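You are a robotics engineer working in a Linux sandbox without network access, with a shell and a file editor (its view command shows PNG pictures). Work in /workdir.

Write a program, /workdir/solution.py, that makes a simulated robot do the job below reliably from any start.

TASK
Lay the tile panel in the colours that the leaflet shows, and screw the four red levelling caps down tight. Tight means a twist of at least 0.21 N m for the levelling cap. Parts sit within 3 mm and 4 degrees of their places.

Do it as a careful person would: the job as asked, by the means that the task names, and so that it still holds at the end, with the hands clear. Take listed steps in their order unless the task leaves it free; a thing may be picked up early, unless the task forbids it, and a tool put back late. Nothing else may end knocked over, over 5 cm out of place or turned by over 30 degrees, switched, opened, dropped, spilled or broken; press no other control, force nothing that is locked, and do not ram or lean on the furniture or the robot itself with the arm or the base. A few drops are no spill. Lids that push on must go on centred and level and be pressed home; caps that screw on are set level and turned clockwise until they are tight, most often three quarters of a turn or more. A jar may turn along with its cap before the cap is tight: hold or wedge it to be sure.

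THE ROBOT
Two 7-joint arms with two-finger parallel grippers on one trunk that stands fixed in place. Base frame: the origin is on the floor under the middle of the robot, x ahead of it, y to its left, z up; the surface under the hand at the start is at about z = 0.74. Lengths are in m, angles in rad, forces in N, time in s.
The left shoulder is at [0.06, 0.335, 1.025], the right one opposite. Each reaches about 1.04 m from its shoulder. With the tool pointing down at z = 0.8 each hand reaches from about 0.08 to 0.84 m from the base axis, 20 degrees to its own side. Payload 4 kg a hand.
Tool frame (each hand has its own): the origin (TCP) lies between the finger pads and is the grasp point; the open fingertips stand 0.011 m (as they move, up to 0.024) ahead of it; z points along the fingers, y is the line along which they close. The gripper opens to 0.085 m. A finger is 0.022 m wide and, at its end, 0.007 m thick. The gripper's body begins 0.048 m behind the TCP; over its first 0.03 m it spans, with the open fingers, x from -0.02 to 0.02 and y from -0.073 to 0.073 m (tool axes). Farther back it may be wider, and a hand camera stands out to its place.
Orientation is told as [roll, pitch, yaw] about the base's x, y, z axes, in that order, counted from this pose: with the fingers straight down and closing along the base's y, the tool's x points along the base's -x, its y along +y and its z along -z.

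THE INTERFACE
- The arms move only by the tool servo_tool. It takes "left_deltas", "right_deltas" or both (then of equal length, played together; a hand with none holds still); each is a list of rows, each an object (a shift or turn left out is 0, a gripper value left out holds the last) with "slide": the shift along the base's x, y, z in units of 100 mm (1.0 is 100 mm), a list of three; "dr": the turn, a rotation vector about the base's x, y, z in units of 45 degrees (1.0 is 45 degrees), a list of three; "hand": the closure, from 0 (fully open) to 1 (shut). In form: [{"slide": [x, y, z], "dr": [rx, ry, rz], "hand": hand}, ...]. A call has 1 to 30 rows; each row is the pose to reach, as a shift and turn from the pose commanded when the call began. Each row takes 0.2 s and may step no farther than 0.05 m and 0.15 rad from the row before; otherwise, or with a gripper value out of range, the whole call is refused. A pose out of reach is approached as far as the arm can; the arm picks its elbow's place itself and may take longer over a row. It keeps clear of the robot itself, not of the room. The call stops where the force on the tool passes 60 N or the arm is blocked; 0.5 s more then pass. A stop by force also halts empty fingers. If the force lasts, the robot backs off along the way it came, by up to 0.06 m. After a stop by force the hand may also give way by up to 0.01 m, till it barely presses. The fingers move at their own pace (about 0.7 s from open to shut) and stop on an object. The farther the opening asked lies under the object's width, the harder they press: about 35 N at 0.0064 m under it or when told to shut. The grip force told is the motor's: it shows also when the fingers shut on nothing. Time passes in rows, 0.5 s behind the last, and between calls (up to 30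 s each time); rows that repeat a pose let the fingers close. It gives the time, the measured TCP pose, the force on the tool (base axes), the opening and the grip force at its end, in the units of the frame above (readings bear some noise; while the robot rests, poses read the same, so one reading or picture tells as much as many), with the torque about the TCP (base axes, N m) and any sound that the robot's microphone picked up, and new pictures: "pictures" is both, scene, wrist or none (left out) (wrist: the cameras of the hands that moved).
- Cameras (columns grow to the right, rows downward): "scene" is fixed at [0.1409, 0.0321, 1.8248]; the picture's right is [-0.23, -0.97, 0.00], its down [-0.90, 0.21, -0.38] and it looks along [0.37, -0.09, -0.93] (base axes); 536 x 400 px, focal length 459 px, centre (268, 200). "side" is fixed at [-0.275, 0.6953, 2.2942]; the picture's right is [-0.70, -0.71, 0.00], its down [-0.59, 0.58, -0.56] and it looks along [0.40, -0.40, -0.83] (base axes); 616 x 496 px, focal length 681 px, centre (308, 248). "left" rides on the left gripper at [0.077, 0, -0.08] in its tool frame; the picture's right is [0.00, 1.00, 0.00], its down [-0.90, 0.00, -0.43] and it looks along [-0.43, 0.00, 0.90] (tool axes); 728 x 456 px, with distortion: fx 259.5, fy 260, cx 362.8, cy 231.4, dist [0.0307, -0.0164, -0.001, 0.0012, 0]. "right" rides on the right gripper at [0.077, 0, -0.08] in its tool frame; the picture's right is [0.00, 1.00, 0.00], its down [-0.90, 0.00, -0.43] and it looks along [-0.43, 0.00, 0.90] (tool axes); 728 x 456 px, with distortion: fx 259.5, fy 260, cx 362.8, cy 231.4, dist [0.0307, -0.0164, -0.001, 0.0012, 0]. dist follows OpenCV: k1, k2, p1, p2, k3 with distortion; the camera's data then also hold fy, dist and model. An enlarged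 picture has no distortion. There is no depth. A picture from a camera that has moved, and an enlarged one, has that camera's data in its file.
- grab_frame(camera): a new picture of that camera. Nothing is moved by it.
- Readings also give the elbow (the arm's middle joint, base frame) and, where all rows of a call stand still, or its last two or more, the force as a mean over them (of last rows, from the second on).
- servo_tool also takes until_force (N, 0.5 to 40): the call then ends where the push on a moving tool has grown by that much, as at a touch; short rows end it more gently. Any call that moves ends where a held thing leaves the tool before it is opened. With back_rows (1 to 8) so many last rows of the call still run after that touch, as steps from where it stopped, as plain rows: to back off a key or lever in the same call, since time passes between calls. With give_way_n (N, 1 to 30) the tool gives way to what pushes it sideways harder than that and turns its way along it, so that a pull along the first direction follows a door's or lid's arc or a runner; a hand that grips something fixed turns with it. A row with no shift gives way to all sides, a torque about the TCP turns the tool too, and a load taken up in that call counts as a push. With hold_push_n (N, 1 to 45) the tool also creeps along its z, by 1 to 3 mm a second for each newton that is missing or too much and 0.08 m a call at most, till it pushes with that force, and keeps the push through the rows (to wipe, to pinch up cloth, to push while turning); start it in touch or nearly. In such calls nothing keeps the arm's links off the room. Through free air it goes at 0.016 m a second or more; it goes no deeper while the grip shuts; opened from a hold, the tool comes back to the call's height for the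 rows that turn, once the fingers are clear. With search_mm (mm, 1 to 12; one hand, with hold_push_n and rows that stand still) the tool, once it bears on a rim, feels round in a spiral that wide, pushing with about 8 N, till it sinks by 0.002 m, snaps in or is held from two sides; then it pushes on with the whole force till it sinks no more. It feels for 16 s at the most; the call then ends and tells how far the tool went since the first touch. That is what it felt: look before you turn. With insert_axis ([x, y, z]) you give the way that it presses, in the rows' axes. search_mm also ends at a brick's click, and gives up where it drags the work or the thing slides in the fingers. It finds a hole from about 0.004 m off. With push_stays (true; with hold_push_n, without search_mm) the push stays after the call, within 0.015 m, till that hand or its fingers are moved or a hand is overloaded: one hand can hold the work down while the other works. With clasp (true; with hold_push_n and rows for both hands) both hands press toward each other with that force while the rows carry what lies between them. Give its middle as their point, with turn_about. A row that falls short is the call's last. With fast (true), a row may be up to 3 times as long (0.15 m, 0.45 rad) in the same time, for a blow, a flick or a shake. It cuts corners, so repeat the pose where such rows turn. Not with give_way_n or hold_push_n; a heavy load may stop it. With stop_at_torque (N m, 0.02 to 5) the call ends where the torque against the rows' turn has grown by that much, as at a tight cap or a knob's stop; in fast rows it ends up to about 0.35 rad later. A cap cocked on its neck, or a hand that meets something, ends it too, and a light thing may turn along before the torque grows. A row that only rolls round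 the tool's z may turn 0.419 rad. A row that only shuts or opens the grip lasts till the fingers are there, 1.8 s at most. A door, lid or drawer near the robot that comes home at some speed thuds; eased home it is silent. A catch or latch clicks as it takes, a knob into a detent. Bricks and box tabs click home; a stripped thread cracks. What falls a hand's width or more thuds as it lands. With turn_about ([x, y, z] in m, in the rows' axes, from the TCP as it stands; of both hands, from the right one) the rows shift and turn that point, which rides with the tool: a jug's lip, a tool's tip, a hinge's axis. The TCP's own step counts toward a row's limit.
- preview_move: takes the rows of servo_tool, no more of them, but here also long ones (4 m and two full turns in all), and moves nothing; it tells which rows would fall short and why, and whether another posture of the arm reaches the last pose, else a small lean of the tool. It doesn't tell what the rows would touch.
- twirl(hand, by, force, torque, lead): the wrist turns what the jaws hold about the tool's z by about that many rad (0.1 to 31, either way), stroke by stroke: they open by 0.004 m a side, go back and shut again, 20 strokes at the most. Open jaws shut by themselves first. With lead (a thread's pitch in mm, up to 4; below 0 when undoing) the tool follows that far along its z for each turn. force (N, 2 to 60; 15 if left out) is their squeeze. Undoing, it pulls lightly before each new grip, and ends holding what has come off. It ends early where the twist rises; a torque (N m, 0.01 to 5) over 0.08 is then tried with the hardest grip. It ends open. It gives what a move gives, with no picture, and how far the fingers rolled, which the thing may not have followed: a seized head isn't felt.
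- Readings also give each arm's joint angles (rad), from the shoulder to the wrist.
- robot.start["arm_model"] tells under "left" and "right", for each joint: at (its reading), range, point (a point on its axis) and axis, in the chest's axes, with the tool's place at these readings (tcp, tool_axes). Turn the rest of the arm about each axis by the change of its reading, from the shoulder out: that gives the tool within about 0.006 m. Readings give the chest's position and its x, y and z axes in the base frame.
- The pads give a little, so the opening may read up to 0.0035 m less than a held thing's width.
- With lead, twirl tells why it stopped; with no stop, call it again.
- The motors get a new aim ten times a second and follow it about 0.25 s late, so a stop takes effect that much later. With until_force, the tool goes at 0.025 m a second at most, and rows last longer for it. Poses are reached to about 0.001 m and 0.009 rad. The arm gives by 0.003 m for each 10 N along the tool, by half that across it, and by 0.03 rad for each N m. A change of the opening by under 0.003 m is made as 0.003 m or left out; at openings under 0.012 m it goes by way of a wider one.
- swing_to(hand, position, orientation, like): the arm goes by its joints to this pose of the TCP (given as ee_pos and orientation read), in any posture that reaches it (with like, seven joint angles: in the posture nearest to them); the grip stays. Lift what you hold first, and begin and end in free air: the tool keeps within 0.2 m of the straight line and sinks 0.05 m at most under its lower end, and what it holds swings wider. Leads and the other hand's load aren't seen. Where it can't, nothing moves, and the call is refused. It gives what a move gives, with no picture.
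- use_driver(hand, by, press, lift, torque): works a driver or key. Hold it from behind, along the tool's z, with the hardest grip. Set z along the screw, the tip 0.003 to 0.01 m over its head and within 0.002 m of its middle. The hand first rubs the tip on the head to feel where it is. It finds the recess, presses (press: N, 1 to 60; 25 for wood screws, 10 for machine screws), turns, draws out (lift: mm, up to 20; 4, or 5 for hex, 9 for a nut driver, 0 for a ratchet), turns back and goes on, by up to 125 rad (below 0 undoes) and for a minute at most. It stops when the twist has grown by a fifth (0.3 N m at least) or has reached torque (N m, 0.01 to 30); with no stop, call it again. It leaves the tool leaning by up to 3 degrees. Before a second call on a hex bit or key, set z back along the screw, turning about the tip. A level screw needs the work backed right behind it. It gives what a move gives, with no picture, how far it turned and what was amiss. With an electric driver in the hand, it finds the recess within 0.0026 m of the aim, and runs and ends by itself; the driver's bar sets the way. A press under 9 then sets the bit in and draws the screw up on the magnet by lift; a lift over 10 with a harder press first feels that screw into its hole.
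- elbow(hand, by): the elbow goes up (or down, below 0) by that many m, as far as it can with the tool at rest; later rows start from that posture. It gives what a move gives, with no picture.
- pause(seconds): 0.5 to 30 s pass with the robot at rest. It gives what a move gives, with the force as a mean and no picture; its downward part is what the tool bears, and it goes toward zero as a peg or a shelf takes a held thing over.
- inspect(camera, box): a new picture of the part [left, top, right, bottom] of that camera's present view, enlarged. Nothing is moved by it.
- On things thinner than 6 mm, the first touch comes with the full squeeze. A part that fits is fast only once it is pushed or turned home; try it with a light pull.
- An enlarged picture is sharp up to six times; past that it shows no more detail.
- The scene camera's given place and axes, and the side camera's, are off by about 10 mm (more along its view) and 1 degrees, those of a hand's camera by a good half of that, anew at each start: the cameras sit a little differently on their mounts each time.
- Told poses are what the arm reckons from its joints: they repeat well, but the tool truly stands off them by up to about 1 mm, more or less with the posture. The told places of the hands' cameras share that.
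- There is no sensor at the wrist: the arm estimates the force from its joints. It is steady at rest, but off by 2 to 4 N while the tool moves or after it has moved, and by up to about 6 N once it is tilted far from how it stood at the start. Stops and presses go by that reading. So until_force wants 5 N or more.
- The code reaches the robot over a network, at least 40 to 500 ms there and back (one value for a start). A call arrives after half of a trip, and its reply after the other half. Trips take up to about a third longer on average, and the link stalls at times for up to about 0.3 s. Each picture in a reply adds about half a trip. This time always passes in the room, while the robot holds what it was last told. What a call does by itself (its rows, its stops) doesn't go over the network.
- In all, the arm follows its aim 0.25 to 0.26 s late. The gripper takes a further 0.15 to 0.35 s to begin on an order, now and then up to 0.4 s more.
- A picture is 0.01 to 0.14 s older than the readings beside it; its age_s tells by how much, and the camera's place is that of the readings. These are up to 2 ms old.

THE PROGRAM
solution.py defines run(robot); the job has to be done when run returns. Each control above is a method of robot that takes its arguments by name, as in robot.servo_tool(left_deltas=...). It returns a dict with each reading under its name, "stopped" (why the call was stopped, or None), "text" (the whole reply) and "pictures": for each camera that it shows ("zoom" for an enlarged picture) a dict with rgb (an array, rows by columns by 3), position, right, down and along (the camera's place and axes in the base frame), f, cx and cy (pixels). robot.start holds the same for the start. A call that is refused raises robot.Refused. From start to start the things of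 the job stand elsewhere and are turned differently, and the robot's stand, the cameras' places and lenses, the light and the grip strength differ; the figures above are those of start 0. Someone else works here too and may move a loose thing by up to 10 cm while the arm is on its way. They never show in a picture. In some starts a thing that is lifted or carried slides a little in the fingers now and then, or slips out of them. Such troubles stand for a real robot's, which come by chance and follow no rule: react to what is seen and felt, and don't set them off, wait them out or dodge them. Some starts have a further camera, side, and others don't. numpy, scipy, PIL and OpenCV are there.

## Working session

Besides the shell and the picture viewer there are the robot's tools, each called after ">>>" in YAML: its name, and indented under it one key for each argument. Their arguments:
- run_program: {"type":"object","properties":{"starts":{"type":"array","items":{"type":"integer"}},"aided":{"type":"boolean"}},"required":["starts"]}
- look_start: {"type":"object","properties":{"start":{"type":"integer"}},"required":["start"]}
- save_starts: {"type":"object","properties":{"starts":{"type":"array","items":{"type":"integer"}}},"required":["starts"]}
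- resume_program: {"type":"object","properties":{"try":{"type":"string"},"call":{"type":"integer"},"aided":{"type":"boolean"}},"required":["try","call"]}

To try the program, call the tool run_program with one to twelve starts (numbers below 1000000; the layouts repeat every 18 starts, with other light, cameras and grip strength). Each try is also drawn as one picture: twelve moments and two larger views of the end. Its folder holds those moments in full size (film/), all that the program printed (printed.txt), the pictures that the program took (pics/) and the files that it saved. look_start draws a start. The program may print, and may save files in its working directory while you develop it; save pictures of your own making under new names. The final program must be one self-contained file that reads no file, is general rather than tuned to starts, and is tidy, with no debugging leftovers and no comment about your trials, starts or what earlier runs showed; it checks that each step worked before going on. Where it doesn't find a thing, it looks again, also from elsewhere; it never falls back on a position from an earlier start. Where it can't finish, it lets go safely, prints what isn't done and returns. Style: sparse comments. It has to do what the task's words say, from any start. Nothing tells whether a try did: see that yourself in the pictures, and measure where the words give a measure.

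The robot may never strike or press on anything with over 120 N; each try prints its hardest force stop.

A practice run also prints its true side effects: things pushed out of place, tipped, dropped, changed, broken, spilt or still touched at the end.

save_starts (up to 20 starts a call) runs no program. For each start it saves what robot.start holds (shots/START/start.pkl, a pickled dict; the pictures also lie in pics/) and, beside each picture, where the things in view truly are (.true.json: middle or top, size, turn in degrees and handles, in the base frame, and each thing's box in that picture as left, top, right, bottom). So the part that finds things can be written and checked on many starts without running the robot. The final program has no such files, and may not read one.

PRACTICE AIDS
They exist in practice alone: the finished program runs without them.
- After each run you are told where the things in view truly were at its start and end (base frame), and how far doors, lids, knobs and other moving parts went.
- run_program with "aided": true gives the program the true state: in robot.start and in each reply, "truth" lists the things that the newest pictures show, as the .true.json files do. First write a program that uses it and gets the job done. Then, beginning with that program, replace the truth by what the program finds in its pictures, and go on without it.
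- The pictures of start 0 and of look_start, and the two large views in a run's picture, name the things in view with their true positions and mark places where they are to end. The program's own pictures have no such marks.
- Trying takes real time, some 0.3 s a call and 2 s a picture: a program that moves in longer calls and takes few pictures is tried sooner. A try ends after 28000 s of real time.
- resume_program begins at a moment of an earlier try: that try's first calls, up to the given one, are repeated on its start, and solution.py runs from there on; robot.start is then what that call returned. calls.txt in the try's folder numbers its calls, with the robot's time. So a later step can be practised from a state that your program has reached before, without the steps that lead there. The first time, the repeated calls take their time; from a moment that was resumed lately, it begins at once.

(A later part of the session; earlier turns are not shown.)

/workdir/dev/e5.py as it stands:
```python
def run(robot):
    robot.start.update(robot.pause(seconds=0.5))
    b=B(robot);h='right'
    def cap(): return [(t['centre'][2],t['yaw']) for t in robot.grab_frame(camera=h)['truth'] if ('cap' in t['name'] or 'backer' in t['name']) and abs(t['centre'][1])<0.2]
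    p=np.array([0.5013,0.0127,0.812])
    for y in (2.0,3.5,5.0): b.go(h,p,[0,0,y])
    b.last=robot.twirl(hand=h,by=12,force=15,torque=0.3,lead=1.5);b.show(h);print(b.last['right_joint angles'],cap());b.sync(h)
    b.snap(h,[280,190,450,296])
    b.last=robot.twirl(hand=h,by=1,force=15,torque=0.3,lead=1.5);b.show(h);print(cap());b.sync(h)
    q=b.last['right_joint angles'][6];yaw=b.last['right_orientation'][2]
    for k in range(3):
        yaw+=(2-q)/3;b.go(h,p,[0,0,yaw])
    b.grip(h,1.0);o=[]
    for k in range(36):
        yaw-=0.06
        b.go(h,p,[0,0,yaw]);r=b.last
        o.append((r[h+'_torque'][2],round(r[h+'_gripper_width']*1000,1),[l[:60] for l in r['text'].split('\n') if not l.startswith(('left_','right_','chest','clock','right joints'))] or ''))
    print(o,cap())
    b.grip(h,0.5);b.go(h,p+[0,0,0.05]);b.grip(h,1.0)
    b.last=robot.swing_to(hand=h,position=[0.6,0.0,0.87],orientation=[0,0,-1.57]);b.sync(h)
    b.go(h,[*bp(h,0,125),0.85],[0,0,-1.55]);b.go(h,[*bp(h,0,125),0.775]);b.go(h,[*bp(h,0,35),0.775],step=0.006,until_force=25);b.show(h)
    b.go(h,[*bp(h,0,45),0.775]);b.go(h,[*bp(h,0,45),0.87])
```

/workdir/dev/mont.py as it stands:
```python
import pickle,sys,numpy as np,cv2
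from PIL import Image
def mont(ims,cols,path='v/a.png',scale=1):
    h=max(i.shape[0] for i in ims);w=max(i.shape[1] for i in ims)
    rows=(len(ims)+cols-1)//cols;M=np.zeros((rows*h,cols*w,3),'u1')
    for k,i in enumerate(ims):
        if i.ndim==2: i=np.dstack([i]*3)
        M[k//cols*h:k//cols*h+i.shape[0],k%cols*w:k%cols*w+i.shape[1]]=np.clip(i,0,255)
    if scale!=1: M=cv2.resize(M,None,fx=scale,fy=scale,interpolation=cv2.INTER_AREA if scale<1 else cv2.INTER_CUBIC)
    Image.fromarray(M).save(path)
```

View /workdir/runs/012_start117/film.png

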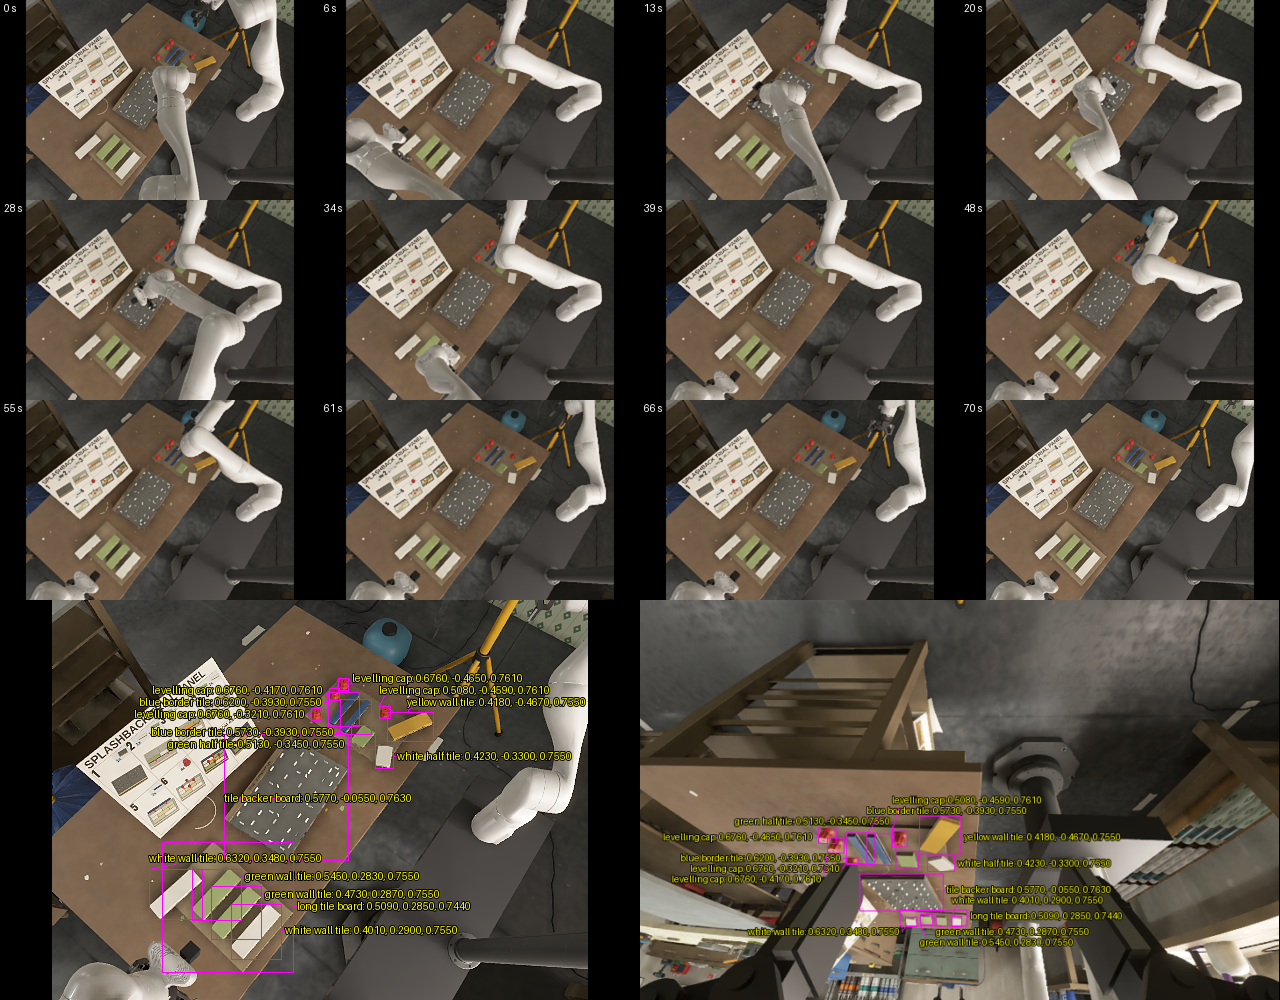

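```bash
cd /workdir; cat > dev/load.py <<'EOF'
import pickle,glob,re,sys,numpy as np,cv2
sys.path.insert(0,'dev');sys.path.insert(0,'.')
from mont import mont
def logs():
    return {int(re.search(r'start(\d+)',f).group(1)):pickle.load(open(f,'rb')) for f in sorted(glob.glob('runs/01[12]_start*/log.pkl'))}
def truth(s):
    import json
    T={}
    for f in glob.glob(f'shots/{s%18}/pics/*.true.json'):
        d=json.load(open(f));d=d['things'] if isinstance(d,dict) else d
        for t in d: T[(t['name'],tuple(t['centre']))]=t
    return list(T.values())
EOF
cat > dev/t1.py <<'EOF'
from load import *
def proj(p,P):
    c=(P-p['position'])@np.array([p['right'],p['down'],p['along']]).T;x,y=c[...,0]/c[...,2],c[...,1]/c[...,2];r=np.minimum(x*x+y*y,3.2);k=1+p['dist'][0]*r+p['dist'][1]*r*r
    return np.stack([x*k*p['f']+p['cx'],y*k*p['fy']+p['cy']],-1).astype('f4'),c[...,2]
ims=[]
for s,L in logs().items():
    X,Y=np.meshgrid(np.arange(0.9,0.28,-0.0025),np.arange(0.6,-0.6,-0.0025),indexing='ij');P=np.stack([X,Y,X*0+0.745],-1)
    best=np.full(X.shape,9.);M=np.zeros(X.shape+(3,),'u1')
    for l in L:
        if l['tag'] not in('side','mid'): continue
        uv,z=proj(l['pic'],P);im=cv2.remap(l['pic']['rgb'],uv,None,cv2.INTER_LINEAR)
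        d=np.linalg.norm(P-l['pic']['position'],axis=-1);d[(uv[...,1]>270)|(uv[...,1]<1)|(z<0.05)|(abs(uv[...,0]-364)>362)]=9
        M[d<best]=im[d<best];best=np.minimum(best,d)
    for sy in(0.335,-0.335): cv2.circle(M,(int((0.6-sy)/0.0025),int((0.9-0.06)/0.0025)),int(0.713/0.0025),(0,255,255),1)
    cv2.putText(M,str(s%18),(5,20),0,0.7,(255,255,0),2);ims.append(M)
mont(ims,3)
EOF
python3 dev/t1.py; python3 -c "
import json;d=json.load(open('shots/0/pics/000_scene.true.json'));print(type(d),str(d)[:300])"
```

```text
<class 'dict'> {'time_s': 0.0, 'things': [{'name': 'tile backer board', 'centre': [0.535, 0.013, 0.763], 'size': [0.324, 0.216, 0.047], 'yaw': -89.0, 'tilt': 0, 'foot_top_z': [0.74, 0.787], 'box': [168, 177, 306, 289]}, {'name': 'green wall tile', 'centre': [0.514, 0.335, 0.755], 'size': [0.14, 0.045, 0.012], 'yaw
```

View /workdir/v/a.png

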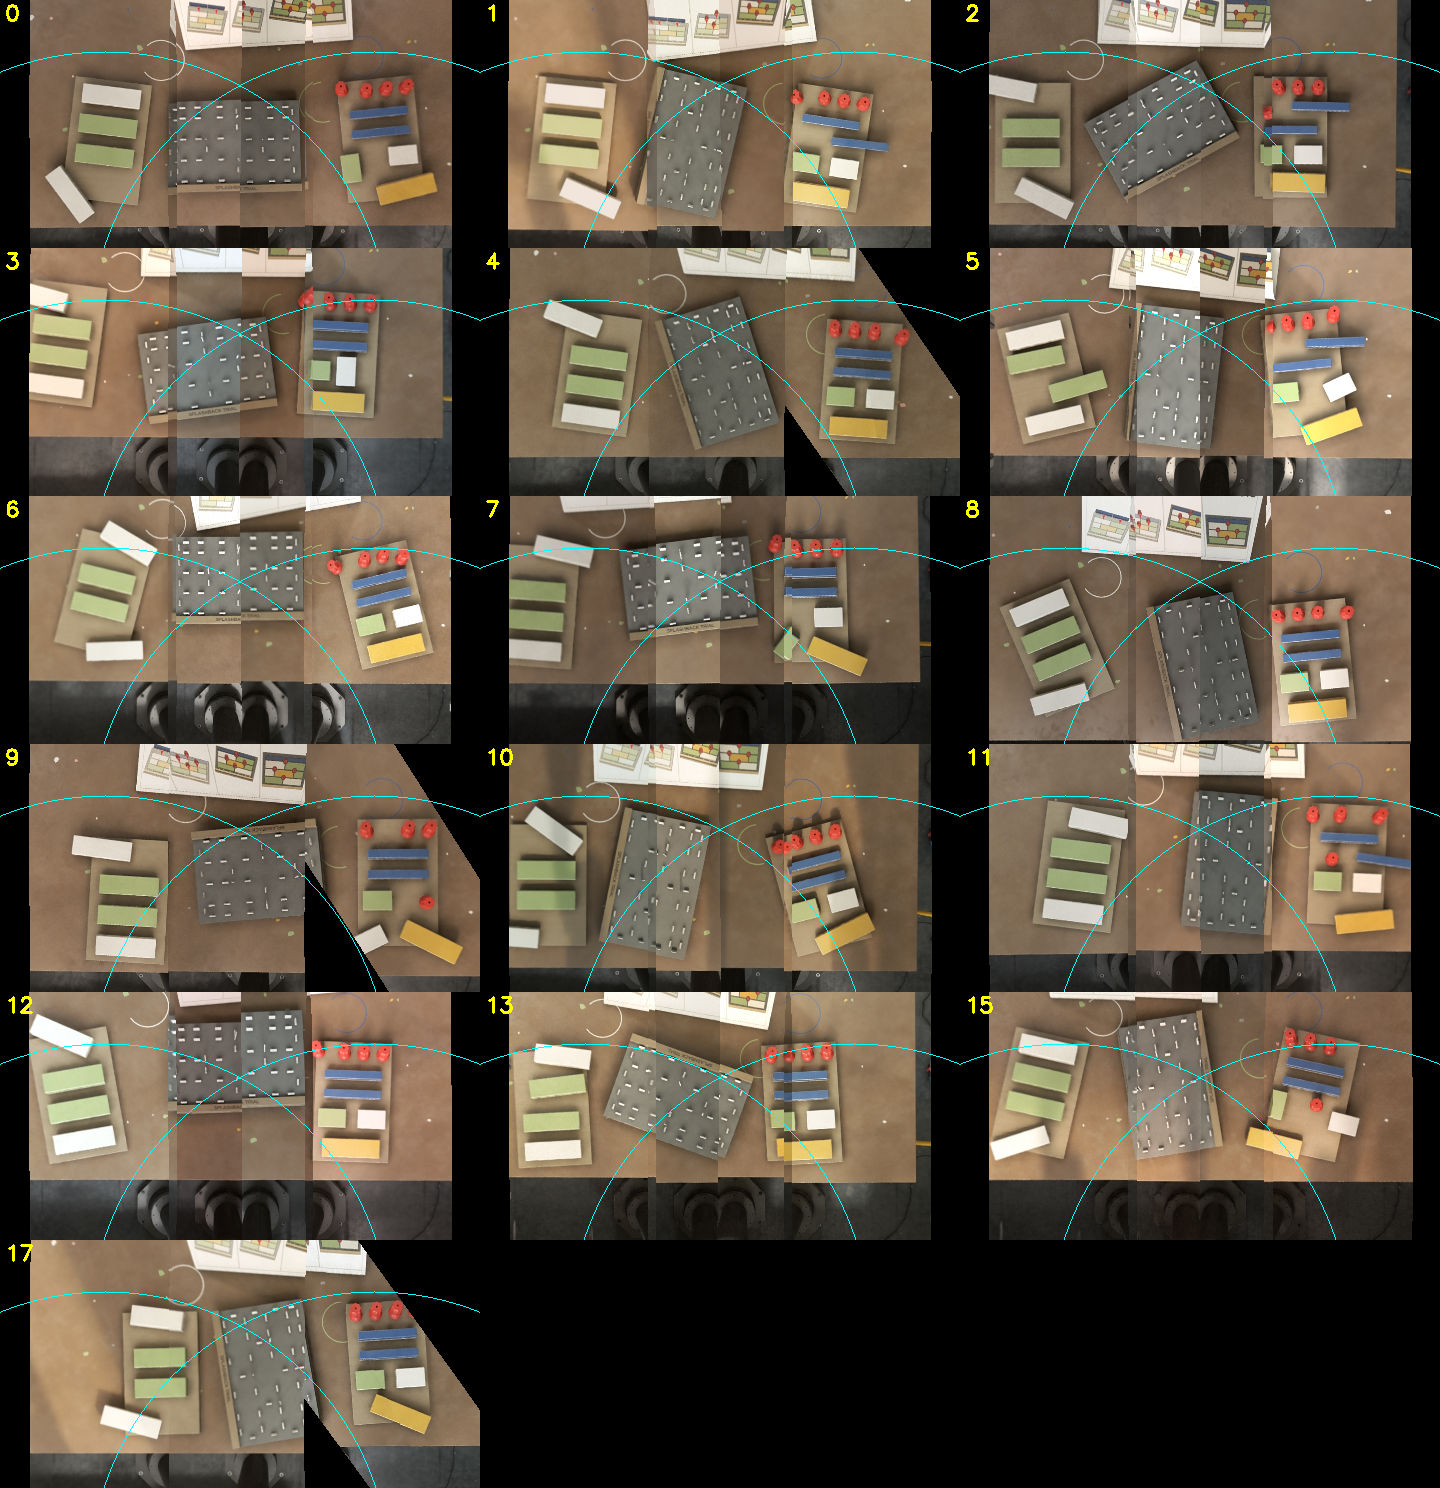

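```bash
cd /workdir; cat > dev/t2.py <<'EOF'
from load import *
exec(open('dev/t1.py').read().split('ims=[]')[0])
import matplotlib; matplotlib.use('Agg')
EOF
python3 dev/t2.py 2>&1 | tail -1
cat > dev/t2.py <<'EOF'
from load import *
exec(open('dev/t1.py').read().split('ims=[]')[0])
from collections import defaultdict
S=defaultdict(list)
def samp(p,c,yaw,du,dv,z):
    a=np.radians(yaw);U,V=np.meshgrid(np.linspace(-du,du,9),np.linspace(-dv,dv,5))
    P=np.stack([c[0]+U*np.cos(a)-V*np.sin(a),c[1]+U*np.sin(a)+V*np.cos(a),U*0+z],-1);uv,zz=proj(p,P)
    if zz.min()<.05 or uv.min()<2 or uv[...,0].max()>725 or uv[...,1].max()>270 or np.linalg.norm(P[2,4,:2]-p['position'][:2])>0.33: return None
    return np.median(cv2.remap(cv2.blur(p['rgb'],(3,3)),uv,None,1).reshape(-1,3),0).astype(float)+1
for s,L in logs().items():
    T=truth(s);b=[t for t in T if 'backer' in t['name']][0]
    for h in('left','right'):
        V=[l for l in L if l['hand']==h and l['tag'] not in('leaf','leafz')]
        pl=[x for x in (samp(l['pic'],b['centre'],b['yaw'],0.06,0.04,0.761) for l in V) if x is not None]
        if not pl: continue
        w=np.log(pl[0]);w-=w.mean()
        for x in pl: S['plate'].append(np.log(x)-w)
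        S['cast'].append(w)
        for l in V:
            for t in T:
                n=t['name'].split()[0]
                if n=='tile': continue
                if n in('long','small'): x=samp(l['pic'],np.array(t['centre'])+0.083*np.array([np.cos(np.radians(t['yaw'])),np.sin(np.radians(t['yaw'])),0]),t['yaw'],0.002,0.12,0.749);n='supply'
                else: x=samp(l['pic'],t['centre'],t['yaw'],t['size'][0]*.3,t['size'][1]*.15,t['foot_top_z'][1]-(0.008 if n=='levelling' else 0))
                if x is not None: S[n].append(np.log(x)-w)
                if n=='supply':
                    x=samp(l['pic'],np.array(t['centre'])-0.125*np.sign(t['centre'][1]*np.sin(np.radians(t['yaw'])))*np.array([np.cos(np.radians(t['yaw'])),np.sin(np.radians(t['yaw'])),0])*-1,t['yaw'],0.002,0.12,0.74)
                    if x is not None: S['table'].append(np.log(x)-w)
M=np.full((900,1300,3),255,'u1');col=dict(plate=(90,90,90),cast=(0,0,0),supply=(200,170,100),table=(130,70,30),green=(0,170,0),white=(255,0,255),yellow=(240,200,0),blue=(0,0,255),levelling=(255,0,0))
for n,v in S.items():
    v=np.array(v);a=v[:,0]-v[:,1];b=v[:,2]-v[:,1];l=np.exp(v.mean(1))
    f=lambda x:np.percentile(x,[0,5,50,95,100]).round(2)
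    print(n,len(v),'a',f(a),'b',f(b),'L',f(l).round())
    for x,y in zip(a,b): cv2.circle(M,(int(450+x*500),int(350-y*450)),2,col[n],-1)
mont([M],1,scale=0.7)
EOF
python3 dev/t2.py
```

```text
ModuleNotFoundError: No module named 'matplotlib'
plate 56 a [-0.01 -0.01  0.    0.01  0.01] b [-0.01 -0.01  0.    0.01  0.02] L [ 83.  90. 114. 144. 157.]
cast 29 a [-0.04 -0.02  0.03  0.09  0.1 ] b [-0.14 -0.13 -0.09 -0.04 -0.02] L [1. 1. 1. 1. 1.]
green 98 a [-0.11 -0.1  -0.08 -0.05 -0.03] b [-0.35 -0.33 -0.27 -0.19 -0.1 ] L [117. 133. 171. 204. 221.]
white 67 a [-0.06 -0.02 -0.    0.02  0.03] b [-0.    0.    0.03  0.08  0.11] L [170. 188. 224. 255. 256.]
supply 39 a [0.08 0.09 0.12 0.45 0.57] b [-0.4  -0.29 -0.15 -0.11  0.03] L [100. 102. 128. 161. 176.]
table 20 a [0.14 0.15 0.18 0.2  0.21] b [-0.21 -0.21 -0.16 -0.15 -0.08] L [ 79.  81. 106. 132. 134.]
yellow 17 a [0.07 0.08 0.16 0.21 0.21] b [-0.76 -0.75 -0.67 -0.39 -0.38] L [121. 125. 159. 191. 194.]
blue 51 a [-0.35 -0.33 -0.28 -0.07  0.21] b [-0.15  0.19  0.38  0.42  0.42] L [ 82.  91. 109. 142. 170.]
levelling 120 a [0.12 0.57 0.94 1.06 1.1 ] b [-0.21 -0.17 -0.11 -0.04 -0.02] L [ 75.  85. 106. 131. 161.]
```

View /workdir/v/a.png

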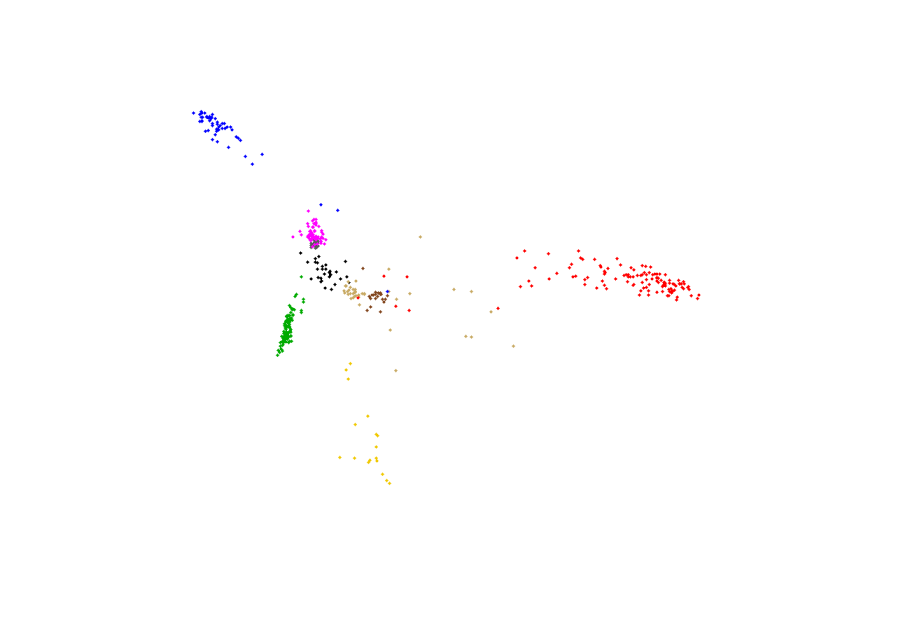

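```bash
cd /workdir; python3 - <<'EOF'
import sys;sys.path.insert(0,'dev')
from load import *
LL=logs();ims=[]
for s in (113,114,116,119,120,123):
    for l in LL[s]:
        if l['tag']=='near cap': ims.append(cv2.resize(l['pic']['rgb'][130:290,280:450],None,fx=2.4,fy=2.4,interpolation=cv2.INTER_CUBIC))
D=[pickle.load(open(f,'rb')) for f in sorted(glob.glob('runs/007_start0/p0*.pkl'))]
for d in D:
    if d['box'] is not None: ims.append(cv2.resize(d['pic']['rgb'][:,120:600],(408,384),interpolation=cv2.INTER_AREA))
mont(ims,4)
print([(i,d['box'],d['read'][d['cam']+'_ee_pos']) for i,d in enumerate(D)])
EOF
```

```text
[(0, None, [0.5139, 0.3364, 0.8597]), (1, None, [0.5144, 0.3366, 0.84]), (2, None, [0.4749, 0.0866, 0.8224]), (3, None, [0.4749, 0.0865, 0.8002]), (4, None, [0.4751, 0.0871, 0.8606]), (5, None, [0.6562, 0.3192, 0.8598]), (6, None, [0.6563, 0.3185, 0.8406]), (7, None, [0.4786, -0.058, 0.8224]), (8, None, [0.478, -0.0585, 0.8001]), (9, None, [0.4778, -0.0587, 0.8602]), (10, None, [0.4333, -0.4216, 0.8597]), (11, None, [0.4334, -0.4219, 0.8407]), (12, None, [0.5267, -0.0038, 0.8228]), (13, None, [0.5266, -0.004, 0.7998]), (14, None, [0.5257, -0.0046, 0.8601]), (15, None, [0.6658, -0.312, 0.8594]), (16, None, [0.6658, -0.3127, 0.8493]), (17, [280, 190, 450, 296], [0.6658, -0.3127, 0.8493]), (18, [280, 190, 450, 296], [0.5003, 0.0124, 0.8302]), (19, [280, 190, 450, 296], [0.5013, 0.0127, 0.816]), (20, [280, 190, 450, 296], [0.5019, 0.013, 0.8149])]
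```

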